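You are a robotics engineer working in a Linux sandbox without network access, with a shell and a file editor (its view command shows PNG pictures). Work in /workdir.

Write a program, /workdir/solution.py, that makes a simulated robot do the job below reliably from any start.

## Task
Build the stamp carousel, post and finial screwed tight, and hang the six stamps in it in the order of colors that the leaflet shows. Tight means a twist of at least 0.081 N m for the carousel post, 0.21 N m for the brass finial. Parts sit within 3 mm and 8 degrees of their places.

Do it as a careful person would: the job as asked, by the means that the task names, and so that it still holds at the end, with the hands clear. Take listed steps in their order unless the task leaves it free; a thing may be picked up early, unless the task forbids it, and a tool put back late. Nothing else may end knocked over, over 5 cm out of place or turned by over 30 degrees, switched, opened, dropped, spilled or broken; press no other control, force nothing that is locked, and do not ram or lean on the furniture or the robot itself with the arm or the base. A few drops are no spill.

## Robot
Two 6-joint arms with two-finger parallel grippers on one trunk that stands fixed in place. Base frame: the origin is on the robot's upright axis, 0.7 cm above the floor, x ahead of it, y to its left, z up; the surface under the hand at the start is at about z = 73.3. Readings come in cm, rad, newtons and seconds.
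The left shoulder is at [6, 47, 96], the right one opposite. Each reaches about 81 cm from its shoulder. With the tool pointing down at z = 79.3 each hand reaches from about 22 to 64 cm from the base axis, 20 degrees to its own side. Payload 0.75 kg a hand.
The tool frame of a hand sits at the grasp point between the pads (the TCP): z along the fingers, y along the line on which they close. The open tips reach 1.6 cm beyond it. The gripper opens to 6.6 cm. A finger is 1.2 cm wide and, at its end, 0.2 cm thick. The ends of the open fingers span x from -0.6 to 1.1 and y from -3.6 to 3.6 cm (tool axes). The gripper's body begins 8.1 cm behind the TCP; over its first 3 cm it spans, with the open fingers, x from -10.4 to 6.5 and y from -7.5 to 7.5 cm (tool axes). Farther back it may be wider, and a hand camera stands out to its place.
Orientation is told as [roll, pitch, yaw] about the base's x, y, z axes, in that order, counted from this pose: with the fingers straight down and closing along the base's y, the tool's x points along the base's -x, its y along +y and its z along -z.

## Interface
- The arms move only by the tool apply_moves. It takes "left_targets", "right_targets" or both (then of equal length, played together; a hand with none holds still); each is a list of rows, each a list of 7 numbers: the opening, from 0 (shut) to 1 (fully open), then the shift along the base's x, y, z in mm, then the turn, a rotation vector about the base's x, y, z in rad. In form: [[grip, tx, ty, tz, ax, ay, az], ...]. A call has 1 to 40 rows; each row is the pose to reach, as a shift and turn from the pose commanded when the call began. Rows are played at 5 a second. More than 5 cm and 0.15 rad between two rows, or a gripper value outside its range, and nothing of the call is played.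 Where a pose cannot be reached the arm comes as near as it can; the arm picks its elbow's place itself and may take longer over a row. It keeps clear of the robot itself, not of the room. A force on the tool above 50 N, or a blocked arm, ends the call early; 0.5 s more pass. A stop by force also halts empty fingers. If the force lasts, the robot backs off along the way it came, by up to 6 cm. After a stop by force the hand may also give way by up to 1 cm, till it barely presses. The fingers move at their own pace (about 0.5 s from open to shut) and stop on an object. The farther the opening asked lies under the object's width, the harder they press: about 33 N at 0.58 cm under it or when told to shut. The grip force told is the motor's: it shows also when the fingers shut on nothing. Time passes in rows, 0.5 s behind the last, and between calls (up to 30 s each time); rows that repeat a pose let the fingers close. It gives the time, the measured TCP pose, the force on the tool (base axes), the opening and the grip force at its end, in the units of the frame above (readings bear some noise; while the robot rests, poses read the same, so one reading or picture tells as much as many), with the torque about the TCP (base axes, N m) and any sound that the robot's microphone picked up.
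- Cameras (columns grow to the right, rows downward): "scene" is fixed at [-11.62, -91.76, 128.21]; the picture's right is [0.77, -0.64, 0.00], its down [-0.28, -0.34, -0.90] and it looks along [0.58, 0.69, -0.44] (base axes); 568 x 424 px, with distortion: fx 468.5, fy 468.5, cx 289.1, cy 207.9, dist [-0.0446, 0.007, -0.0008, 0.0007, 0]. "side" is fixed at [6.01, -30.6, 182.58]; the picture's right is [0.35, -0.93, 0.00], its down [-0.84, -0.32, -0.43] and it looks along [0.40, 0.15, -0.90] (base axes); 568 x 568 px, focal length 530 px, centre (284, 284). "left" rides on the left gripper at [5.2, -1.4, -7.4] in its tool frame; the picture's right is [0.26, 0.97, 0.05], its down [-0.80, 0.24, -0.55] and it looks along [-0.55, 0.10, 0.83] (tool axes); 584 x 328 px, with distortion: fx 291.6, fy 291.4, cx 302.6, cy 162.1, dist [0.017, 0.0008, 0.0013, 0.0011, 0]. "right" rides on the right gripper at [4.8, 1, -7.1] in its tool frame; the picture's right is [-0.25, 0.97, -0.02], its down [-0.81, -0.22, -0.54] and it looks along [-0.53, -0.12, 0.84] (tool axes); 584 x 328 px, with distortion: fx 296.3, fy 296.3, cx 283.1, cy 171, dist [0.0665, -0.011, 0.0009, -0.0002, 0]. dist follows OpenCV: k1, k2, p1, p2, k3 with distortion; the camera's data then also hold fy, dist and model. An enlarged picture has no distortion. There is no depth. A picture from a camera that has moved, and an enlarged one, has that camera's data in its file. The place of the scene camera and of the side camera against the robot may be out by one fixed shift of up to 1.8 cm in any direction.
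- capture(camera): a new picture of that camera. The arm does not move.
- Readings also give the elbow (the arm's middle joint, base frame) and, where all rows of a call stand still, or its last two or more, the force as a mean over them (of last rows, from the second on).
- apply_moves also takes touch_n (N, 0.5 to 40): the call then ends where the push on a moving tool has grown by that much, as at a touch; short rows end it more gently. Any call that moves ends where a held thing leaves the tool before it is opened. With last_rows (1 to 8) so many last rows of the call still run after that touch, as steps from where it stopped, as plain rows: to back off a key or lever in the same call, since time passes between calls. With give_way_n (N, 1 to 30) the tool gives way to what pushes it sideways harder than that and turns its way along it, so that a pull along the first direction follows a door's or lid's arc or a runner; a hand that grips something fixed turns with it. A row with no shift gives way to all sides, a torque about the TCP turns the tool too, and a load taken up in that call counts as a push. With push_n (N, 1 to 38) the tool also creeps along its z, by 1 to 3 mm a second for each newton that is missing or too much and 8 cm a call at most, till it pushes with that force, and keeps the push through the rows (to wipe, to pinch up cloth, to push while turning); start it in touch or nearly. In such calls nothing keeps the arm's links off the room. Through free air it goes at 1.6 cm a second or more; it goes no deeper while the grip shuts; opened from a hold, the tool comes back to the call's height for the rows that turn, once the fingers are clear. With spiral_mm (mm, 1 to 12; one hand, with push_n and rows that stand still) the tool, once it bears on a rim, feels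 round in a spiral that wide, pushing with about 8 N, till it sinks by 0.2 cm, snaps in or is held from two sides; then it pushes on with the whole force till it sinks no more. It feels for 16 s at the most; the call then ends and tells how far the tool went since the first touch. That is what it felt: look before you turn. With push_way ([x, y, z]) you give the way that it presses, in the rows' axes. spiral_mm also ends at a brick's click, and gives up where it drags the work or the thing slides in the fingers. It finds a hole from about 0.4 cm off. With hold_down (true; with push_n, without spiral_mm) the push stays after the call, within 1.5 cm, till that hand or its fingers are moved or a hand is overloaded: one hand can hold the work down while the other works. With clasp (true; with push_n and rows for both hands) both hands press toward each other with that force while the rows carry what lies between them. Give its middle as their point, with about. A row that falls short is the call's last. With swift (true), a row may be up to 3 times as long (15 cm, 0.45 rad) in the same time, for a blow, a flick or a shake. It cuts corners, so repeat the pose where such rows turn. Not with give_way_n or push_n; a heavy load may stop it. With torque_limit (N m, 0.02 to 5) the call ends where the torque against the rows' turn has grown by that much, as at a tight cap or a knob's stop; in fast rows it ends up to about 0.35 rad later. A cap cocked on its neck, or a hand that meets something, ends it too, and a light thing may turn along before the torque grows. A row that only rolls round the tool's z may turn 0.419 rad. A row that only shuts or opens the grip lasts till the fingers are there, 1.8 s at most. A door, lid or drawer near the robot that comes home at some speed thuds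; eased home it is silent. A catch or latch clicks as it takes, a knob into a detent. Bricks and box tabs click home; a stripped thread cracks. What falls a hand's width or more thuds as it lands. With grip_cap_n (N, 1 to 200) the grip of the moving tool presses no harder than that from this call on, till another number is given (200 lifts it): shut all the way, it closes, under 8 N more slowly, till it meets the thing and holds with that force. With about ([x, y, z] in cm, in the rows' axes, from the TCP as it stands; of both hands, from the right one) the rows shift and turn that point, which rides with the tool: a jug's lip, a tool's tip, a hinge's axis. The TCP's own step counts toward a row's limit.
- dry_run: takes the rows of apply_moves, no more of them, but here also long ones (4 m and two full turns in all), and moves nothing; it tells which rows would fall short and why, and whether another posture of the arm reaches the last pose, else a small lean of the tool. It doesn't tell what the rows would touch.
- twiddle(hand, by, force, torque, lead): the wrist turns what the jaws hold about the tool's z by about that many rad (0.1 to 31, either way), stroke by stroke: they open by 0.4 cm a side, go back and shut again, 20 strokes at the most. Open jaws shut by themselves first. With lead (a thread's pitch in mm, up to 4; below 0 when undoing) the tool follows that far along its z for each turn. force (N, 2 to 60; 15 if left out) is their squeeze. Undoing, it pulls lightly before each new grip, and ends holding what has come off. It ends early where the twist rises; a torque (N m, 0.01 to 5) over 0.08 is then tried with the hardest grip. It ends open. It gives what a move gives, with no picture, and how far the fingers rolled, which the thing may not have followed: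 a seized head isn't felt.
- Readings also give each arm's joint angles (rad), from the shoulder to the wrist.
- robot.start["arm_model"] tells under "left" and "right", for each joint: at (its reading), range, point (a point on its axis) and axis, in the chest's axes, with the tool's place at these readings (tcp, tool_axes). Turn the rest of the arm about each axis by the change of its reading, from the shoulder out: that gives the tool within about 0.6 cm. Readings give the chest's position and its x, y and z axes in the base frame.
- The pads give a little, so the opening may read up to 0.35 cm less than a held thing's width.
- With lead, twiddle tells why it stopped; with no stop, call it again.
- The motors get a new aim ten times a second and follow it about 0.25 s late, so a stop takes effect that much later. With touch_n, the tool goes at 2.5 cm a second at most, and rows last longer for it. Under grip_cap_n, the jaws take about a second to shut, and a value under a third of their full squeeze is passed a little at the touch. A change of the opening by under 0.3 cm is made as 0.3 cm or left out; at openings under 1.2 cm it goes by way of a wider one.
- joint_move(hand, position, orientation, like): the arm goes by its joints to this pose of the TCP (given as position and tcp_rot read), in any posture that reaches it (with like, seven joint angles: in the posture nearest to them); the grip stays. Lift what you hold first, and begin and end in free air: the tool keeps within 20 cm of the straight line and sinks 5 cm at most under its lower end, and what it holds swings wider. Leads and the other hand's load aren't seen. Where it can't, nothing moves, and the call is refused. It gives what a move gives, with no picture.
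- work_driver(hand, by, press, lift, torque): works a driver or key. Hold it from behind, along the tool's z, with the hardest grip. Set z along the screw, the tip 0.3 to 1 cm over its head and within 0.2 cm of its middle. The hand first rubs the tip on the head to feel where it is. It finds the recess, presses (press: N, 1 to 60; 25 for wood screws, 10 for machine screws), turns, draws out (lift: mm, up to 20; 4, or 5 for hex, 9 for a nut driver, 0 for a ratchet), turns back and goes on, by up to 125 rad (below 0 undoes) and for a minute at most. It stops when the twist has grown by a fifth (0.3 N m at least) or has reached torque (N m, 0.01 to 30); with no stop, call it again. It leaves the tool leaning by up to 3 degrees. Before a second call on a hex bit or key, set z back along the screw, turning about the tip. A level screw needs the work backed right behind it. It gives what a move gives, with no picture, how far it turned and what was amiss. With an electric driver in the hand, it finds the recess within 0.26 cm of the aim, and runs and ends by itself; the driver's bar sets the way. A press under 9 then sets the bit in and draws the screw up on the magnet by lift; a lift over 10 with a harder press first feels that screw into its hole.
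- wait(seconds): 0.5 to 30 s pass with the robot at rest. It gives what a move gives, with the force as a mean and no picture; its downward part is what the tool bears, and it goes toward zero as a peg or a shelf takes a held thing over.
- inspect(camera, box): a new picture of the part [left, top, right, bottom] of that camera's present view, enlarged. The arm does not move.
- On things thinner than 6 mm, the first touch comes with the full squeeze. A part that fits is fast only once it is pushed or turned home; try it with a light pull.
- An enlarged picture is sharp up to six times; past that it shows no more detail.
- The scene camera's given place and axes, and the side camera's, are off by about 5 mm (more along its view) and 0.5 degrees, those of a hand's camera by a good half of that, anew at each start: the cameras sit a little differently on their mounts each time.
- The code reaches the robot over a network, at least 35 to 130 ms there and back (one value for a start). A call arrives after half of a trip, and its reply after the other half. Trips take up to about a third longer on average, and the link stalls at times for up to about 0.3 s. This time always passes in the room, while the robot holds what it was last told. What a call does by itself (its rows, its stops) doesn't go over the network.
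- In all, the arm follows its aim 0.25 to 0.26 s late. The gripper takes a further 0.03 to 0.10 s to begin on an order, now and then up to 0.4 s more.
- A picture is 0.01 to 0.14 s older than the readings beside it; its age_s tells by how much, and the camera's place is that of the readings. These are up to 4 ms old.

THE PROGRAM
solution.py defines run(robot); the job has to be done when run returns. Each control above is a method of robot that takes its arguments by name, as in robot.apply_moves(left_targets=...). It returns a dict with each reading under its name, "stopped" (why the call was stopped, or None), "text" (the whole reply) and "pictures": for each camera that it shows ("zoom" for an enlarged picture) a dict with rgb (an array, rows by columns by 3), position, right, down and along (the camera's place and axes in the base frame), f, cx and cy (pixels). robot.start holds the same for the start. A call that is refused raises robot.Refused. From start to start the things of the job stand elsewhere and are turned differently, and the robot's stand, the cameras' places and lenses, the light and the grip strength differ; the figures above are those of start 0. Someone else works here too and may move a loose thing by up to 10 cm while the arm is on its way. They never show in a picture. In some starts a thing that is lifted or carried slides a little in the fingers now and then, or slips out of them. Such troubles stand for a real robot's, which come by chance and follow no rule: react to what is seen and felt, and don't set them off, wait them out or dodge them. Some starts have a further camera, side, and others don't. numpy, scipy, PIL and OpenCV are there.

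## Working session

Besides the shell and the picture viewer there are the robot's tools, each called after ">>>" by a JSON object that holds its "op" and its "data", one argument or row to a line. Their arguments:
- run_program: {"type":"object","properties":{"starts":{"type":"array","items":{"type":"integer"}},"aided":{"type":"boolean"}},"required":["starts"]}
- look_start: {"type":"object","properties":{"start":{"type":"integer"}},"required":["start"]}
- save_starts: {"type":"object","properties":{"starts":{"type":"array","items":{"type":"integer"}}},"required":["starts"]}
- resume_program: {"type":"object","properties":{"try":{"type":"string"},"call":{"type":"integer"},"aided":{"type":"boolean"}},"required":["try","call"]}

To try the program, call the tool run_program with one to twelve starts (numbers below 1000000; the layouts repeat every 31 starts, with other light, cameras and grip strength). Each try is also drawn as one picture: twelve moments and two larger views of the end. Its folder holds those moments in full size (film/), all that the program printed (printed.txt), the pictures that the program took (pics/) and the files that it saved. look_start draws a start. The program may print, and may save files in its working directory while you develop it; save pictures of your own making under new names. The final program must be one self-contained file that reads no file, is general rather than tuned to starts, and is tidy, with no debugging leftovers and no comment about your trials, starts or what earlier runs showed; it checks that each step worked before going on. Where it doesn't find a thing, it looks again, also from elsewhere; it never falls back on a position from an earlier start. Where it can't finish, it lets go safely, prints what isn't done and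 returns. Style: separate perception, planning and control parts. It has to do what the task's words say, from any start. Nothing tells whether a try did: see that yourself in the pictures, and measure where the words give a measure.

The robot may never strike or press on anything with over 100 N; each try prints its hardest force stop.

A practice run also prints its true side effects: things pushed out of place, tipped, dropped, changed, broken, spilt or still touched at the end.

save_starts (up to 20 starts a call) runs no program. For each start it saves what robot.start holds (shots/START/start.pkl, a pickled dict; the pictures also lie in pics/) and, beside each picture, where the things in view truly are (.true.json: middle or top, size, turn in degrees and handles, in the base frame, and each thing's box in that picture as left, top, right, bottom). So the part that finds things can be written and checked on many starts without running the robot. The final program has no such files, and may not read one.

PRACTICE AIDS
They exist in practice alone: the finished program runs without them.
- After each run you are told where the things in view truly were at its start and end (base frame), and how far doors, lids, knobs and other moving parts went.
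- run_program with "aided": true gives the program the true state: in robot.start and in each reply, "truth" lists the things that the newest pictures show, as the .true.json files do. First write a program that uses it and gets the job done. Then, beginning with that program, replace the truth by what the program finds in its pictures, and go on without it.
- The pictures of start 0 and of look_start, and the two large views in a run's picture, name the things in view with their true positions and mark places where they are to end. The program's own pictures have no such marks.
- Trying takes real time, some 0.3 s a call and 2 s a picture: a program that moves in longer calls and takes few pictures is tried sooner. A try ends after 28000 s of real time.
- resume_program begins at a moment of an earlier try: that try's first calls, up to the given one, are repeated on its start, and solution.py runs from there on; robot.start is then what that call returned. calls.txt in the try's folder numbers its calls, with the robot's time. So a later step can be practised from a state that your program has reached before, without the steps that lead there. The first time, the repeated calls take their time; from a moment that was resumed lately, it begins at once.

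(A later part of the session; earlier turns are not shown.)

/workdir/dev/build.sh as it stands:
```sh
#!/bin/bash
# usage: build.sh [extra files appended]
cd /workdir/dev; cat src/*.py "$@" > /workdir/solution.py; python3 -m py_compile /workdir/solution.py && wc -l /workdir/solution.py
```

```bash
cd /workdir/dev && ./build.sh h_log.py h2.py && wc -l src/*.py && cat src/70_job.py
```

```text
2369 /workdir/solution.py
    30 src/00_head.py
   163 src/10_geom.py
   169 src/15_shapes.py
   212 src/20_views.py
   171 src/25_fit.py
    65 src/30_leaflet.py
   306 src/35_scene.py
    76 src/40_plan.py
    46 src/42_viewpoints.py
   254 src/44_transfers.py
   201 src/50_arm.py
   203 src/55_hand.py
   224 src/60_skills.py
   161 src/70_job.py
  2281 total
# ======================================================================================
# The job
# ======================================================================================

class Job:
    """The steps of the leaflet, each tried again after a fresh look round if it goes wrong."""

    TRIES = 7

    def __init__(self, robot):
        link = Link(robot)
        self.arms = [Arm(link, side) for side in SIDES]
        self.hands = {arm.side: Hand(arm) for arm in self.arms}
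        self.hands["left"].partner, self.hands["right"].partner = self.hands["right"], self.hands["left"]
        self.scene = self.order = self.first_seat = self.screwing = None
        self.steps = [("read the leaflet and find the parts", self.get_to_know)]

    def run(self):
        """Does the steps. Returns those that are not done."""
        try:
            while self.steps:
                self.steps[0][1]()
                self.steps.pop(0)
        except Trouble as trouble:
            print(f"Stopped: {trouble}.")
        if self.scene:
            self.clear_hands()
        return [name for name, _ in self.steps]

    def insist(self, step, *arguments):
        for arm in self.arms:
            arm.tried.clear()
        for attempt in range(self.TRIES):
            try:
                if attempt:
                    self.clear_hands()
                    self.look_round(attempt)
                return step(*arguments)
            except Trouble as trouble:
                print(f"Trouble: {trouble}.")
        raise Trouble(f"{self.TRIES} tries went wrong")

    def clear_hands(self):
        for hand in self.hands.values():
            hand.withdraw()

    @staticmethod
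    def tour(arm, postures):
        """Pictures from postures high over the table."""
        views = []
        for posture in postures:
            if arm.sweep(np.linspace(arm.posture, posture, 30)[1:]):
                raise Trouble(f"the {arm.side} arm is held up")
            views.append(arm.look())
        arm.sweep(np.linspace(arm.posture, rest_posture(arm), 30)[1:])
        return views

    def get_to_know(self):
        """Calibrates the arms on the leaflet, reads it, finds the parts and sets up the other steps."""
        for arm in self.arms:
            arm.glide(shifted(arm.pose, (arm.kinematics.shoulder[2] + 10 - arm.pose[2, 3]) * UP), 1.0)
            self.tour(arm, [])
        views, spot = [], np.array([69.0, -5.0, 87.0])
        for arm in self.arms:
            views += self.tour(arm, leaflet_postures(arm, spot, 10))
        calibration = Calibration(views, [arm.errors for arm in self.arms]).solve()
        self.order, leaflet = read_leaflet(calibration)
        self.scene = Scene(leaflet)
        for hand in self.hands.values():
            hand.scene = self.scene
        self.look_round()
        work = [("screw the post tight", self.screw_on, "post"), ("put the disc on", self.put_disc_on),
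                ("screw the finial tight", self.screw_on, "finial")]
        work += [(f"hang the {colour} stamp", self.hang, colour) for colour in self.order]
        self.steps += [(name, functools.partial(self.insist, *call)) for name, *call in work]

    def look_round(self, attempt=0):
        """Finds everything anew; looks from more places, and for odd poses, if something is lost or in doubt."""
        scene, views = self.scene, []
        doubtful = attempt > 1 or (attempt and any(name not in scene.things for name in PARTS + COLOURS))
        for turn in range(3):
            for hand in self.hands.values():
                hand.open(FULL_OPENING)
                for posture in survey_postures(hand.arm, max(attempt - 1, 0) + turn):
                    if hand.planner().allows(posture, Planner.MARGIN):
                        hand.go(posture)
                        views.append(hand.look())
                hand.rest()
            missing = scene.survey(views, thorough=doubtful or turn > 0)
            if not missing:
                return
        raise Trouble("not found: " + ", ".join(str(Thing(name)) for name in missing))

    def fetch(self, name, poses, shifts):
        """Gets a thing into a hand that can take it to one of these poses. Returns the hand and the pose."""
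        for _ in range(6):
            hop = Transfer(self.scene, self.arms, self.scene.things[name]).first_hop(poses, shifts)
            hand = self.hands[hop.side]
            hand.pick(hop.name, hop.grasp)
            hand.arm.tried.append(hop.goal @ hop.grasp)
            if hop.final:
                return hand, hop.goal
            hand.put_down(hop.goal)
        raise Trouble(f"no good grip on {Thing(name)} was found")

    def set_foot(self):
        for _ in range(3):
            foot, site = self.scene.things["foot"], building_site(self.scene, self.arms)
            way = site - foot.level(0)
            if norm(way) < 1:
                return
            hop = Transfer(self.scene, self.arms, foot, stud_grasps(foot, way)).best_grasp([way / 2, way])
            self.hands[hop.side].slide_foot(hop.grasp, site)
        raise Trouble("the foot does not come into reach")

    def screw_on(self, name):
        if name in self.scene.mounted:
            self.screwing.return_to_work()
        else:
            if name == "post":
                self.set_foot()
            self.screwing = Screwing(self.fetch(name, all_round(self.scene.stud_top(name)), [4 * UP])[0], name)
            self.screwing.start()
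        hand = self.screwing.hand
        self.screwing.finish()
        hand.back_off()
        if name == "post":
            measure_post(hand)
        else:
            self.scene.measure_carousel([hand.look()], 0.6)

    def put_disc_on(self):
        hand, goal = self.fetch("disc", all_round(self.scene.things["post"].level(POST_SHOULDER)), [5.5 * UP])
        hand.travel(hand.tool_for(shifted(goal, 5.5 * UP)))
        slip_disc_on(hand)

    def hang(self, colour):
        """The first three stamps get the seats that are farthest from where the stamps lie."""
        scene = self.scene
        if self.first_seat is None:
            shoulder = min((arm.kinematics.shoulder for arm in self.arms),
                           key=lambda point: sum(norm(point - scene.things[name].middle) for name in COLOURS))
            self.first_seat = max(range(6), key=lambda number: norm(scene.seat(number + 1)[:3, 3] - shoulder))
        number = self.first_seat + self.order.index(colour)
        seat = scene.seat(number)
        if colour in scene.mounted:
            stamp = scene.things[colour]
            hop = Transfer(scene, self.arms, stamp).best_grasp(Hanging.way_out(seat))
            hand = self.hands[hop.side]
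            hand.approach(colour, hop.grasp)
            hand.seize(colour)
            hand.move(shifted(hand.arm.pose, 0.5 * UP), 0.1, touching=True)
        else:
            hand, goal = self.fetch(colour, [seat, turned(seat, np.pi * UP)], Hanging.way_out(seat))
            Hanging(hand, number).lead_in(goal)
        Hanging(hand, number).let_down()


def run(robot):
    left_over = Job(robot).run()
    print("Not done: " + "; ".join(left_over) + "." if left_over else "The carousel is built and the stamps hang in it.")
```

```bash
cd /workdir/dev && cat src/35_scene.py
```

```text
# ======================================================================================
# Perception: finding the parts on the table
# ======================================================================================

class Search:
    """Seeks shapes on the table by how well their outlines run along edges in several pictures."""

    CORNER, STEP, TILE, TILES = np.array([10.0, -75.0]), 0.3, 32, (8, 14)

    def __init__(self, views, table, known):
        self.views, self.table, self.known = views, table, list(known)
        self.fields = [self._edge_field(view) for view in views]
        cells = np.moveaxis(np.indices(np.array(self.TILES) * self.TILE), 0, 2)
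        self.grid = np.dstack([self.CORNER + self.STEP * cells, np.full(cells.shape[:2], table)])

    @staticmethod
    def _edge_field(view):
        """Each pixel's edge as a vector of twice its angle, of length 1 for a clear edge; and a weight."""
        image = view.softened(2.0)
        dx, dy = cv2.Sobel(image, -1, 1, 0, scale=1 / 8), cv2.Sobel(image, -1, 0, 1, scale=1 / 8)
        xx, xy, yy = (cv2.GaussianBlur(np.sum(product, axis=2), (0, 0), 0.8) for product in (dx * dx, dx * dy, dy * dy))
        power = xx + yy + 6.0 ** 2
        return np.dstack([yy - xx, -2 * xy, power]) / power[..., None]

    def _open_fields(self):
        """The edge fields without the fingers and the things that are known."""
        fields = []
        for view, field in zip(self.views, self.fields):
            pixels = np.dstack(np.meshgrid(*(np.arange(1.5, size, 4) for size in view.size)))
            clear = in_sight(view, view.eye + 80 * view.rays(pixels.reshape(-1, 2)), self.known)
            clear = cv2.erode(clear.reshape(pixels.shape[:2]).astype(np.float32), np.ones((3, 3)))
            fields.append(field * cv2.resize(clear, tuple(view.size))[..., None])
        return fields

    def spots_like(self, template, count):
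        """The points of the table where a thing, posed about the origin, best matches the pictures."""
        sums, fields = np.zeros(self.grid.shape[:2] + (2,), np.float32), self._open_fields()
        for i, j in np.ndindex(self.TILES):
            tile = np.s_[i * self.TILE:(i + 1) * self.TILE, j * self.TILE:(j + 1) * self.TILE]
            middle = self.grid[tile].mean(axis=(0, 1))
            thing, shifts = template.at(shifted(template.pose, middle)), (self.grid[tile] - middle).reshape(-1, 3)
            for view, field in zip(self.views, fields):
                if view.shows(thing.middle, -5) and norm(middle - view.eye) < 62:
                    points, along, outline = edge_points(view, thing, 30)
                    (x, y), values = along[outline].T, sample(field, view.project(points[outline, None] + shifts))
                    match = (x * x - y * y) @ values[..., 0] + 2 * x * y @ values[..., 1]
                    sums[tile] += np.column_stack([match, values[..., 2].sum(axis=0)]).reshape(self.TILE, -1, 2) / len(x)
        scores = sums[..., 0] / (sums[..., 1] + 0.8)
        return [self.grid[i, j] for i, j in peaks(scores, 6, count) if scores[i, j] > 0.15]

    def flats(self, height):
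        """The pictures laid on a level plane, and where on it they show anything."""
        return map(np.array, zip(*[laid_flat(view, self.grid + height * UP, self.known) for view in self.views]))

    def dark_spots(self, height, count):
        """The points of the table over which, at a height, there is something large, round and dark."""
        images, masks = self.flats(height)
        image = np.where(masks.any(axis=0)[..., None], masked_median(images, masks), np.float32(90))
        return [self.grid[i, j] for i, j in peaks(dark_rounds(image, 4.4 / self.STEP, 7.8 / self.STEP), 20, count)]

    def flat_ground(self, foot):
        """Points of the green table and of the wooden boards, and how far all round each the ground is flat."""
        images, masks = self.flats(0.0)
        logs = np.log(np.array([cv2.GaussianBlur(image, (0, 0), 1.0) for image in images]) + 5)
        greenness, warmth = logs[..., 1] - logs[..., 0], logs[..., 0] - logs[..., 2]
        away = self.grid - foot.level(0)
        mostly_table = (abs(away[..., 0] - 14) < 22) & (abs(away[..., 1]) < 48)
        for camera in {id(view.errors) for view in self.views}:
            own = np.array([id(view.errors) == camera for view in self.views])
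            if np.any(masks[own] & mostly_table):
                greenness[own] -= np.percentile(greenness[own][masks[own] & mostly_table], 75)
                warmth[own] -= np.percentile(warmth[own][masks[own] & mostly_table], 25)
        unseen = distance_transform_edt(~masks.any(axis=0), return_indices=True)
        spots, rooms = self.grid.copy(), np.zeros(self.grid.shape[:2])
        for height, looks in ((0.0, (abs(greenness) < 0.11) & (abs(warmth) < 0.16)), (BOARD_THICKNESS, warmth > 0.33)):
            ground = (np.sum(masks * np.where(looks, 1.0, -0.9), axis=0) > 0)[tuple(unseen[1])] & (unseen[0] < 10)
            ground[norm(away) < foot.shape.radius * foot.scale + 1.5] = height == 0
            ground = np.pad(cv2.medianBlur(ground.astype(np.uint8), 5), 1)
            room = cv2.distanceTransform(ground, cv2.DIST_L2, 5)[1:-1, 1:-1] * self.STEP
            spots[room > rooms, 2] = self.table + height
            rooms = np.maximum(rooms, room)
        return spots[::4, ::4].reshape(-1, 3), rooms[::4, ::4].ravel()

    def best_fit(self, thing, spot, poses, spread):
        """The best fit of a thing that has one of some poses about a spot."""
        fits = [Fit(thing.at(shifted(pose, spot)), self.views, spread, self.known, count=70).solve((1.0,))
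                for pose in poses]
        fits = [fit.solve((0.5, 0.15, 0.05)) for fit in sorted(fits, key=lambda fit: -fit.evidence)[:2]]
        return max(fits, key=lambda fit: fit.evidence)

    def fits_for(self, thing, poses, spread, count):
        """The best fits at the spots that look most like the thing in the first of the poses."""
        return [self.best_fit(thing, spot, poses, spread) for spot in self.spots_like(thing.at(poses[0]), count)]

    def accept(self, fits, count, least):
        """The things of the best fits that are good enough and do not overlap; they count as known from now on."""
        found = []
        for fit in sorted(fits, key=lambda fit: -fit.evidence):
            if len(found) < count and fit.evidence > least and not any(map(fit.thing.overlaps, self.known)):
                found.append(fit.thing)
                self.known.append(fit.thing)
        return found


def yawed(pose, count, period=2 * np.pi):
    return [upright(np.zeros(3), k * period / count) @ pose for k in range(count)]


def resting(thing, tilt, roll=0.0):
    """The pose of a thing that rests on the ground with its axis tilted, with its grip over the origin."""
    thing = thing.at(make_pose(axes=rotation([tilt, 0, 0]) @ rotation(roll * UP)))
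    lowest = thing.points(thing.shape.solid.corners)[:, 2].min()
    return shifted(thing.pose, -np.r_[thing.level(GRIPS[thing.kind].height)[:2], lowest])


def lying(thing):
    return resting(thing, 1.52 if thing.kind == "stamp" else np.pi / 2)


def knob_colour(stamp, views, others):
    points = stamp.points(box((-0.4, 0.4), (-0.4, 0.4), (KNOB_MIDDLE - 0.4, KNOB_MIDDLE + 0.4)))
    return np.median(np.vstack([sample(view.rgb, view.project(points))[in_sight(view, points, others)]
                                for view in views]), axis=0)


def freedom(level=0.0, height=0.0, tilt=0.0, yaw=0.0, size=0.0):
    """The spread of a fit."""
    return np.array([level, level, height, tilt, tilt, yaw, size])


def straightened(thing):
    return thing.at(turned(thing.pose, turn_onto(thing.pose[:3, 2], UP), thing.middle))


class Scene:
    """What is known of the table and of the things that are not in a hand. `mounted` things make up the carousel."""

    def __init__(self, leaflet):
        self.things, self.mounted = {"leaflet": leaflet}, ["foot"]
        self.table, self.scale = leaflet.skin[:, 2].min(), None
        self.spots = self.room = None

    def others(self, *names):
        return [thing for name, thing in self.things.items() if name not in names]

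    def obstacles(self, *without):
        return np.vstack([thing.skin for thing in self.others(*without)])

    def peril(self, points):
        """By how much points are nearer to the table's edge than is safe for a thing that may fall."""
        borders = ConvexHull(self.spots[self.room > 4, :2]).equations
        return np.maximum(0, 9 + (points[..., :2] @ borders[:, :2].T + borders[:, 2]).max(axis=-1))

    def put(self, thing):
        """Notes a thing's pose. What is mounted moves as one, but a screwed part may run along its thread."""
        if thing.name in self.mounted and thing.name in self.things:
            motion = thing.pose @ inverse(self.things[thing.name].pose)
            motion[2, 3] *= thing.name not in SCREWS
            for name in self.mounted:
                self.things[name] = self.things[name].at(motion @ self.things[name].pose)
        self.things[thing.name] = thing
        return thing

    def take(self, name):
        """Takes a thing out of the scene."""
        self.mounted = [other for other in self.mounted if other != name]
        return self.things.pop(name)

    def mount(self, name):
        """Makes a thing a part of the carousel."""
        thing = straightened(self.things[name])
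        if name in PARTS:
            foot = self.things["foot"]
            self.put(foot.at(shifted(foot.pose, (thing.middle - foot.middle) * [1, 1, 0])))
        self.things[name] = thing
        self.mounted.append(name)

    def measure(self, name, views, spread):
        """Fits a thing afresh near where it is thought to be."""
        fit = refit(self.things[name], views, spread, self.others(name))
        if not fit.convincing:
            raise Trouble(f"{fit.thing} is not where it was seen")
        return self.put(fit.thing)

    def measure_carousel(self, views, level):
        if "disc" in self.mounted:
            return self.measure("disc", views, freedom(level, 0.5 * level, yaw=0.2 * level))
        return self.measure("foot", views, freedom(level, 0.3 * level))

    def stud_top(self, name):
        """The top of the thread that the post or the finial goes on."""
        if name == "post":
            return self.things["foot"].level(SHAPES["foot"].height)
        return self.things["disc"].level(SHAPES["post"].height - POST_SHOULDER)

    def seat(self, number):
        """The pose of a stamp that hangs in a seat of the disc, with its y axis outward. Seats count clockwise."""
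        disc = self.things["disc"]
        angle = -number * np.pi / 3
        return upright(disc.points(SEAT_RADIUS * heading(angle) + (PLATE_TOP - KNOB_UNDERSIDE) * UP),
                       azimuth(disc.pose[:3, 0]) + angle - np.pi / 2)

    def seat_for(self, stamp, number):
        """That one of a seat's two poses which is nearer to a stamp's."""
        seat = self.seat(number)
        return turned(seat, np.pi * UP * (seat[:3, 0] @ stamp.pose[:3, 0] < 0))

    def sits_well(self, name, number):
        stamp = self.things[name]
        seated = stamp.at(self.seat_for(stamp, number))
        offset = stamp.level(KNOB_UNDERSIDE) - seated.level(KNOB_UNDERSIDE)
        return (norm(offset[:2]) < 0.23 and abs(offset[2]) < 0.3
                and norm(rotation_vector(stamp.pose @ inverse(seated.pose))) < np.radians(5.5))

    def survey(self, views, thorough):
        """Finds the carousel and all loose things anew; if thorough, in odd poses, too. Returns what is not seen."""
        if not self._find_carousel(Search(views, self.table, [self.things["leaflet"]])):
            return ["foot"]
        loose = [name for name in PARTS + COLOURS if name not in self.mounted]
        self.things = {thing.name: thing for thing in self.others(*loose)}
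        search = Search(views, self.table, self.others())
        if "disc" in loose:
            self._find_disc(search, thorough)
        self._find_stamps(search, thorough, [name for name in loose if name in COLOURS])
        if "post" in loose:
            self._find_post(search, thorough)
        if "finial" in loose:
            self._find_finial(search, thorough)
        self.spots, self.room = search.flat_ground(self.things["foot"])
        return [name for name in loose if name not in self.things]

    def _find_carousel(self, search):
        thing, poses, spread, spots = Thing("foot"), [np.eye(4)], freedom(0.8, 0.6, size=0.05), []
        if self.scale:
            thing = self.things["disc" if "disc" in self.mounted else "foot"]
            spots = [np.r_[thing.pose[:2, 3], self.table]]
            poses = [turned(shifted(thing.pose, -spots[0]), yaw * UP) for yaw in (-0.3, 0, 0.3)]
            spread = freedom(0.8, 0.2, yaw=0.1)
        spots += search.dark_spots(poses[0][2, 3] + 0.6, 3)
        fits = [search.best_fit(thing, spot, poses, spread) for spot in spots]
        for found in search.accept(fits, 1, 0.58 if thing.kind == "foot" else 0.3):
            self.scale = self.put(found).scale
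            self.table = self.things["foot"].pose[2, 3]
            return True
        return False

    def _find_disc(self, search, thorough):
        disc, poses = Thing("disc", self.scale), yawed(np.eye(4), 4, np.pi / 3)
        spots = [spot + 0.4 * UP for spot in search.dark_spots(0.7, 3)]
        fits = [search.best_fit(disc, spot, poses, freedom(0.8, 0.4, 0.04, 0.15)) for spot in spots]
        if thorough:
            spots.append(self.things["foot"].level(BOSS_TOP + POST_SHOULDER + 0.5))
            fits += [search.best_fit(disc, spot + 0.5 * UP, poses, freedom(1.2, 0.8, 0.15, 0.15)) for spot in spots]
        for found in search.accept(fits, 1, 0.42):
            self.put(found)

    def _find_stamps(self, search, thorough, colours):
        stamp, fits = Thing(COLOURS[0], self.scale), []
        kinds = [(0.3, yawed(np.eye(4), 4, np.pi), freedom(0.3, 0.4, yaw=0.35)),
                 (0.3, yawed(lying(stamp), 12), freedom(0.4, 0.3, 0.03, 0.25))]
        if thorough:
            askew = [pose for tilt, roll in ((1.25, 0), (1.8, 0), (1.75, np.pi / 2))
                     for pose in yawed(resting(stamp, tilt, roll), 12)]
            kinds += [(1.2, kinds[0][1], freedom(0.4, 0.4, 0.15, 0.35)), (0.3, askew, freedom(0.5, 0.5, 0.15, 0.25)),
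                      (0.3, askew[::-1], freedom(0.5, 0.5, 0.15, 0.25))]
            if "disc" in self.mounted:
                fits += [search.best_fit(stamp, np.zeros(3), [self.seat(number)], freedom(0.4, 0.15, 0.03, 0.2))
                         for number in range(6)]
        for height, poses, spread in kinds:
            knob = Thing("knob", self.scale, make_pose(stamp.at(poses[0]).level(KNOB_MIDDLE)
                                                       + (height - KNOB_MIDDLE * self.scale) * UP))
            fits += [search.best_fit(stamp, spot + height * UP, poses, spread)
                     for spot in search.spots_like(knob, len(colours) + 2)]
        found = search.accept(fits, len(colours), 0.36)
        if found:
            seen = [knob_colour(own, search.views, [other for other in search.known if other is not own])
                    for own in found]
            for name, own in zip(name_colours(seen, colours), found):
                self.put(Thing(name, self.scale, own.pose))

    def _find_post(self, search, thorough):
        post = Thing("post", self.scale)
        fits = search.fits_for(post, [make_pose(0.4 * UP)], freedom(0.3, 0.4), 3)
        if thorough:
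            fits.append(search.best_fit(post, self.stud_top("post") - 0.3 * UP, [np.eye(4)], freedom(0.2, 0.2, 0.03)))
            for pose in yawed(shifted(lying(post), 0.3 * UP), 18, np.pi):
                fits += search.fits_for(post, yawed(pose, 2), freedom(0.7, 0.4, 0.05, 0.08), 2)
        for found in search.accept(fits, 1, 0.38):
            self.put(found)

    def _find_finial(self, search, thorough):
        finial, spread, heights = Thing("finial", self.scale), freedom(0.3, 0.4, 0.25), [0.4]
        fits = search.fits_for(finial, [make_pose(0.4 * UP)], spread, 3)
        if thorough:
            if "disc" in self.mounted:
                fits.append(search.best_fit(finial, self.stud_top("finial") - 0.3 * UP, [np.eye(4)], spread))
                heights.append(self.things["disc"].level(PLATE_TOP)[2] - self.table)
            for height, pose in itertools.product(heights, yawed(lying(finial), 6, np.pi)):
                fits += search.fits_for(finial, yawed(shifted(pose, height * UP), 2), freedom(0.3, 0.4, 0.05, 0.25), 2)
            for height in heights:
                poses = [make_pose(height * UP), shifted(resting(finial, np.pi), height * UP)]
                fits += search.fits_for(finial, poses, spread, 3)
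        for found in search.accept(fits, 1, 0.42):
            self.put(found if lean(found.pose) > 0.25 else straightened(found))
```

```bash
cd /workdir/dev && cat src/55_hand.py src/60_skills.py
```

```text
# ======================================================================================
# Control: taking, carrying and putting down
# ======================================================================================

class Hand:
    """One arm at work in the scene. `load` is what it holds, posed in the tool's frame."""

    def __init__(self, arm):
        self.arm = arm
        self.scene = self.partner = self.load = self.view = None

    @property
    def held(self):
        return self.load.at(self.arm.pose @ self.load.pose)

    @property
    def empty(self):
        return self.arm.opening < 0.4

    def require(self, reason):
        """Raises if the robot ended a move early."""
        if reason:
            raise Trouble(f"the {self.arm.side} arm stopped: {reason}")

    def planner(self):
        other = self.partner.arm
        obstacles = np.vstack([self.scene.obstacles(), hand_points(other.kinematics, other.posture)])
        return Planner(self.arm.kinematics, obstacles, self.scene.table + BOARD_THICKNESS, self.arm.opening, self.load)

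    def go(self, posture):
        """Takes a free way to a posture."""
        way = self.planner().route(self.arm.posture, posture)
        if way is None or self.arm.kinematics.slack(posture) < -0.1:
            raise Trouble(f"the {self.arm.side} arm has no free way")
        self.require(self.arm.sweep(way, 0.7 if self.load else 1.0))

    def travel(self, tool):
        """Takes a free way to a tool pose, once the other arm has made room."""
        self.partner.rest()
        self.go(self.arm.kinematics.solve(tool))

    def rest(self):
        if norm(self.arm.posture - rest_posture(self.arm)) > 0.1:
            self.go(rest_posture(self.arm))

    def move(self, tool, pace=0.5, touching=False):
        self.require(self.arm.glide(tool, pace, touching=touching))

    def open(self, width):
        if abs(self.arm.grip * FULL_OPENING - width) > 0.1:
            self.require(self.arm.set_grip(width))

    def tool_for(self, pose):
        """The tool's pose that puts the load at a pose."""
        return pose @ inverse(self.load.pose)

    def carry(self, pose, pace=0.3, touching=False):
        self.move(self.tool_for(pose), pace, touching)

    def align(self, pose, height=0.0, level=0.06):
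        """Brings the point of the load's axis at this height finely to where the pose has it."""
        self.arm.settle(self.tool_for(pose), self.load.level(height), level, 0.15)

    def grips(self, thing):
        return -0.6 < self.arm.opening - GRIPS[thing.kind].width * thing.scale < 0.35

    def look(self, slip=0.15):
        """Takes a picture, and sees in it how the load now sits in the fingers."""
        view = self.view = self.arm.look()
        if self.load:
            if not self.grips(self.load):
                raise Trouble(f"{self.load} is not in the fingers")
            spread = [slip, 0.08, slip, 0.015, GRIPS[self.load.kind].swing * slip, 0.25 * slip, 0]
            guess = self.load.at(view.tool @ self.load.pose)
            fit = refit(guess, [view], spread, self.scene.others(), view.tool, sinkings=(0.35, 0.7))
            if not fit.convincing:
                raise Trouble(f"{self.load} is not seen in the fingers")
            self.load, view.carried = fit.thing.at(inverse(view.tool) @ fit.thing.pose), [fit.thing]
        return view

    def look_at(self, name, tool):
        """Takes a picture from a place near a tool pose where the fingers and the load hide little of a thing."""
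        thing, others, kinematics = self.scene.things[name], self.scene.others(name), self.arm.kinematics
        self.partner.rest()
        planner, steps = self.planner(), np.linspace(-12, 12, 9)
        tools = [shifted(tool, shift) for shift in box(steps, steps, (3, 6, 10, 14))]
        tools = [own for own in tools if planner.allows(kinematics.solve(own), 1.5)]
        if not tools:
            raise Trouble(f"there is no place to look at {thing} from")
        self.travel(max(tools, key=lambda own: min(share_in_sight(self.view.imagined(own), thing, others), 0.55)
                        - 0.015 * norm((own - tool)[:3, 3]) - 0.02 * bool(self.load) * self.scene.peril(own[:3, 3])))
        return self.look(0.3)

    def shut_on(self, thing, force=200):
        self.require(self.arm.set_grip(0.0, grip_cap_n=force))
        if not self.grips(thing):
            raise Trouble(f"the fingers missed {thing}")

    def seize(self, name):
        """Shuts the fingers on a thing that lies between them; from now on it is the load."""
        self.shut_on(self.scene.things[name])
        thing = self.scene.take(name)
        self.load = thing.at(inverse(self.arm.pose) @ thing.pose)
        self.load.pose[1, 3] -= self.load.level(GRIPS[thing.kind].height)[1]

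    def approach(self, name, grasp):
        """Brings the open fingers round a thing, looking at it twice on the way."""
        thing = self.scene.things[name]
        tilt = 0.03 * (lean(thing.pose) > 0.01)
        self.arm.tried.append(thing.pose @ grasp)
        self.open(opening_for(thing))
        self.travel(backed(thing.pose @ grasp, HOVER))
        views = [self.look()]
        thing = self.scene.measure(name, views, freedom(0.5, 0.15, tilt, 0.06))
        self.move(backed(thing.pose @ grasp, HOVER / 2))
        self.move(thing.pose @ grasp, 0.3)
        views.append(self.look())
        thing = self.scene.measure(name, views, freedom(0.2, 0.2, tilt, 0.04))
        self.arm.settle(thing.pose @ grasp, TIPS * UP, 0.1, 0.12)

    def pick(self, name, grasp):
        """Grips a thing and lifts it; it goes back if it then sits badly in the fingers."""
        self.approach(name, grasp)
        self.seize(name)
        down = self.arm.pose
        self.move(shifted(down, Transfer.LIFT[0]), 0.3)
        try:
            self.look(0.3)
        except Trouble:
            if not self.empty:
                self.set_on_ground(down)
            raise

    def let_go(self):
        thing = self.scene.put(self.held)
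        self.load = None
        self.open(opening_for(thing))

    def back_off(self):
        self.move(backed(self.arm.pose, HOVER / 2), 0.3, touching=True)
        self.move(backed(self.arm.pose, HOVER / 2))

    def set_on_ground(self, tool):
        """Lowers the load step by step until the ground bears it or the tool is just past a pose, and lets go."""
        start, goal = self.arm.pose, shifted(tool, -0.4 * UP)
        for pose in between(start, goal, np.linspace(0, 1, 2 + int(norm((goal - start)[:3, 3]) / 0.7))[1:]):
            self.move(pose, 0.15, touching=True)
            if self.arm.pose[2, 3] > pose[2, 3] + 0.4:
                break
        self.require(self.arm.bear(0))
        self.let_go()

    def put_down(self, pose):
        self.travel(self.tool_for(shifted(pose, Transfer.LIFT[0])))
        with contextlib.suppress(Trouble):
            self.look(0.3)
            self.carry(shifted(pose, 1.4 * UP))
            self.align(shifted(pose, 0.9 * UP), level=0.3)
        self.set_on_ground(self.tool_for(pose))
        self.back_off()

    def slide_foot(self, grasp, site):
        """Takes the heavy foot by its stud, just over the boss, and draws it along; eases it where it sticks."""
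        self.approach("foot", grasp)
        self.move(shifted(self.arm.pose, -0.45 * UP), 0.1, touching=True)
        foot, start = self.scene.things["foot"], shifted(self.arm.pose, 0.06 * UP)
        way, lift = (site - foot.level(0)) * [1, 1, 0], 0.0
        self.move(start, 0.1, touching=True)
        self.shut_on(foot)
        for length in np.linspace(0, norm(way) + 0.8, 2 + int(norm(way) / 1.5))[1:]:
            goal = shifted(start, length * unit(way) + lift * UP)
            self.move(goal, 0.3, touching=True)
            lag = norm((goal - self.arm.pose)[:2, 3])
            lift += 0.3 * (lag > 2.2)
            if lag > 4.5:
                break
        self.move(make_pose(self.arm.pose[:3, 3], start), 0.15, touching=True)
        self.open(opening_for(foot))
        self.scene.put(foot.at(shifted(foot.pose, (self.arm.pose - start)[:3, 3] * [1, 1, 0])))
        self.back_off()
        self.scene.measure_carousel([self.look()], 0.6)

    def withdraw(self):
        """Gets clear of the work, and puts down what is still in the fingers unless that is fast."""
        self.arm.pause()
        if self.empty:
            self.load = None
        here = self.arm.pose
        if self.load and self.planner().clearance(self.arm.posture) < 1.5:
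            self.move(shifted(here, 1.5 * UP), 0.2, touching=True)
            if self.arm.pose[2, 3] < here[2, 3] + 0.7:
                self.set_on_ground(here)
            else:
                self.move(shifted(here, 4 * UP), 0.3, touching=True)
        if self.load:
            self.put_down(Transfer(self.scene, [self.arm], self.held, inverse(self.load.pose)[None]).parking_pose())
        elif self.planner().clearance(self.arm.posture) < 1.5:
            if self.arm.grip == 0:
                self.open(self.arm.opening + FINGER_ROOM)
            self.back_off()
        self.rest()


# ======================================================================================
# Control: joining the parts
# ======================================================================================

def search_pattern(*radii):
    """No shift, then rings of level shifts."""
    return [np.zeros(3)] + [radius * heading(angle) for ring, radius in enumerate(radii, 1)
                            for angle in np.arange(6 * ring) * np.pi / 3 / ring]


class Screwing:
    """Screws the post onto the foot, or the finial onto the post, stroke by stroke."""

    FIRST_ROLL, STROKE = -2.4, 4.7
    PRESS, HARD_PRESSES = 3.0, (7.0, 12.0, 18.0, 18.0)
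    RISE, RESERVE = 0.06, 0.075     # N m: the twist that shows that a part is down, and what is added to be sure

    def __init__(self, hand, name):
        self.hand, self.arm, self.scene = hand, hand.arm, hand.scene
        self.name, self.screw = name, SCREWS[name]
        self.drag, self.angle = [], 0.0

    def _over_stud(self, shift):
        """The pose of the load with its mouth at a shift from the top of the stud, and the wrist wound back."""
        mouth = self.scene.stud_top(self.name) + shift
        return make_pose(mouth, pointing_down(self.arm.kinematics, mouth, self.FIRST_ROLL) @ self.hand.load.pose)

    def _look_at_both(self, views, level):
        views.append(self.hand.look(level))
        self.scene.measure_carousel(views[-2:], level)
        load = self.hand.load
        if lean(load.pose, -UP) > 0.1 or norm(load.level(0)[:2]) > 0.45:
            raise Trouble(f"{load} sits askew in the fingers")

    def start(self):
        """Sets the load on the stud and turns it until the thread has centred it and draws it down."""
        hand, views = self.hand, []
        hand.travel(hand.tool_for(self._over_stud(4 * UP)))
        self._look_at_both(views, 0.4)
        hand.carry(self._over_stud(1.0 * UP))
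        self._look_at_both(views, 0.2)
        for attempt in range(4):
            hand.carry(self._over_stud(0.3 * UP * (attempt == 0)), 0.2, touching=attempt > 0)
            hand.align(self._over_stud(0.3 * UP * (attempt == 0)))
            hand.require(self.arm.bear(self.PRESS + 2))
            if self._catches(0.18 + 0.04 * attempt):
                hand.require(self.arm.bear(0))
                hand.let_go()
                self.scene.mount(self.name)
                return
            hand.require(self.arm.roll(-self.STROKE - 0.4))
            self.angle = 0.0
        raise Trouble(f"the thread of {hand.load} does not catch")

    def _catches(self, play):
        height = self.arm.pose[2, 3]
        self._turn(1.2)
        sinking = height - self.arm.pose[2, 3]
        try:
            self._look_at_both([], 0.2)
        except Trouble:
            return False
        return sinking > 0.025 and norm((self.hand.held.level(0) - self.scene.stud_top(self.name))[:2]) < play

    def finish(self):
        """Runs the part down until the twist rises, and tightens it."""
        hand, presses = self.hand, list(self.HARD_PRESSES)
        while presses:
            turns_left = self.screw.turns - (self.angle + self.STROKE) / (2 * np.pi)
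            self._grip_anew(self.FIRST_ROLL, self.screw.off_axis, self.screw.grip_force)
            hand.require(self.arm.bear(self.PRESS))
            seated = self._turn(0.3, watchful=True) if turns_left < 1.2 else self._turn(1.2)
            self._ease_and_open()
            if seated or turns_left < -0.5:
                twist = self._tighten(presses[0])
                if twist > self.screw.tight + (self.RESERVE if len(presses) > 2 else 0.02):
                    return
                if twist > self.RISE or turns_left < -3:
                    presses.pop(0)
        raise Trouble(f"the {self.name} does not get tight")

    def return_to_work(self):
        """Brings the open fingers over the part, whose thread has caught before."""
        thing = self.scene.things[self.name]
        self.hand.open(opening_for(thing))
        self.hand.travel(pointing_down(self.arm.kinematics, thing.level(thing.shape.height) + 4 * UP, self.FIRST_ROLL))
        self.scene.measure(self.name, [self.hand.look()], freedom(0.5, 0.3))

    def _grip_anew(self, roll, off_axis, force):
        hand, arm = self.hand, self.arm
        hand.require(arm.roll(roll - arm.posture[5] * arm.kinematics.mirror))
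        thing = self.scene.measure(self.name, [hand.look()], freedom(0.25, 0.12))
        tool = (pointing_down(arm.kinematics, thing.level(self.screw.tips) + TIPS * UP, roll)
                @ make_pose([-off_axis, 0, 0]))
        if norm((tool - arm.pose)[:3, 3]) > 0.5:
            hand.move(tool, 0.3)
        arm.settle(tool, TIPS * UP, 0.1, 0.15)
        hand.shut_on(thing, force)

    def _ease_and_open(self):
        self.hand.require(self.arm.bear(0))
        self.hand.open(opening_for(self.scene.things[self.name]))

    def _turn(self, step, watchful=False):
        """Rolls for a stroke. Returns True if it stopped because the twist rose over what free turning takes."""
        count = int(np.ceil(self.STROKE / step))
        for _ in range(count):
            self.hand.require(self.arm.roll(self.STROKE / count))
            self.angle += self.STROKE / count
            if watchful and self._twist(1) > self.RISE - 0.01 and self._twist(4) > self.RISE:
                return True
            self.drag.append(self.arm.twist())
        return False

    def _twist(self, readings):
        return self.arm.twist(readings) - np.median(self.drag)

    def _tighten(self, press):
        """Twists with the hardest grip, leaning on the part so that the foot stays. Returns the twist reached."""
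        self._grip_anew(0.0, PAD_MIDDLE, 200)
        self.hand.require(self.arm.bear(press))
        wanted, twists = self.screw.tight + self.RESERVE, []
        while len(twists) < 25 and max(twists, default=0) <= wanted:
            self.hand.require(self.arm.roll(0.02))
            twists.append(self._twist(4 if self._twist(1) > wanted - 0.02 else 1))
        self._ease_and_open()
        return twists[-1] if twists[-1] > wanted else np.mean(twists[-10:])


def measure_post(hand):
    """Looks at the top of the post from all round, which evens out the camera's errors."""
    scene, views = hand.scene, []
    for roll in (-2.0, 0.0, 2.0):
        top = scene.things["post"].level(SHAPES["post"].height)
        hand.travel(pointing_down(hand.arm.kinematics, top + 3.2 * UP, roll))
        views.append(hand.look())
    scene.measure("post", views, freedom(0.15, 0.15))


def slip_disc_on(hand):
    """Feels with the disc's bore for the top of the post and lowers the disc onto the shoulder."""
    scene = hand.scene
    top = scene.things["post"].level(SHAPES["post"].height)

    def over_post(shift):
        return make_pose(top + shift, straightened(hand.held).pose)

    for shift in search_pattern(0.2, 0.4):
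        hand.carry(over_post(shift + 1.0 * UP))
        hand.look(0.25)
        hand.carry(over_post(shift + 0.3 * UP), 0.2)
        hand.align(over_post(shift + 0.3 * UP))
        hand.carry(over_post(shift - 1.0 * UP), 0.1, touching=True)
        if hand.held.level(0)[2] < top[2] - 0.55:
            break
    else:
        raise Trouble("the disc does not find the post")
    shoulder, here = scene.things["post"].level(POST_SHOULDER)[2], straightened(hand.held).pose
    hand.carry(shifted(here, (shoulder - 0.8 - here[2, 3]) * UP), 0.1, touching=True)
    if not -0.55 < hand.held.level(0)[2] - shoulder < 0.4:
        raise Trouble("the disc does not come to rest on the post's shoulder")
    hand.require(hand.arm.bear(0))
    hand.let_go()
    scene.mount("disc")
    hand.back_off()


class Hanging:
    """Leads a stamp's neck through a slot of the disc and lets the knob down on the seat."""

    def __init__(self, hand, number):
        self.hand, self.scene, self.number = hand, hand.scene, number

    @staticmethod
    def way_out(seat):
        """Shifts from a seat: up, out of the slot, and clear of the disc."""
        return [0.7 * UP, 2.8 * seat[:3, 1] + 0.7 * UP, 3.8 * seat[:3, 1] + 3.5 * UP]

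    def _seat(self, shift=np.zeros(3)):
        return shifted(self.scene.seat_for(self.hand.held, self.number), shift)

    def _stage(self, number):
        return self._seat(self.way_out(self.scene.seat(self.number))[number])

    def lead_in(self, goal):
        """Brings the load from afar into its slot; `goal` tells which way round."""
        hand, scene = self.hand, self.scene
        views = [hand.look_at("disc", hand.tool_for(goal))]
        scene.measure_carousel(views, 0.5)
        hand.travel(hand.tool_for(self._stage(2)))
        hand.carry(self._stage(1))
        scene.measure_carousel(views + [hand.look()], 0.2)
        hand.align(self._stage(1), KNOB_UNDERSIDE, 0.1)
        hand.carry(self._stage(0), 0.12, touching=True)

    def lead_out(self):
        for stage in range(3):
            self.hand.carry(self._stage(stage), 0.15, touching=True)

    def let_down(self):
        """Sets the load, whose neck is in the slot, on its seat, and sees from farther off how it sits."""
        hand, scene, name = self.hand, self.scene, self.hand.load.name
        try:
            scene.measure_carousel([hand.look()], 0.15)
            if norm((hand.held.level(KNOB_UNDERSIDE) - self._seat()[:3, 3])[:2]) > 0.9:
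                raise Trouble(f"{hand.load} does not go into its slot")
            hand.align(self._seat(0.3 * UP), KNOB_UNDERSIDE, 0.07)
        except Trouble:
            if hand.grips(hand.load):
                self.lead_out()
            raise
        hand.carry(self._seat(), 0.1, touching=True)
        tool = hand.arm.pose
        hand.let_go()
        scene.mount(name)
        views = [hand.look()]
        hand.back_off()
        views.append(hand.look_at("disc", tool))
        scene.measure_carousel(views, 0.2)
        scene.measure(name, views, freedom(0.15, 0.1, yaw=0.06))
        if not scene.sits_well(name, self.number):
            raise Trouble(f"{scene.things[name]} does not sit well")
```

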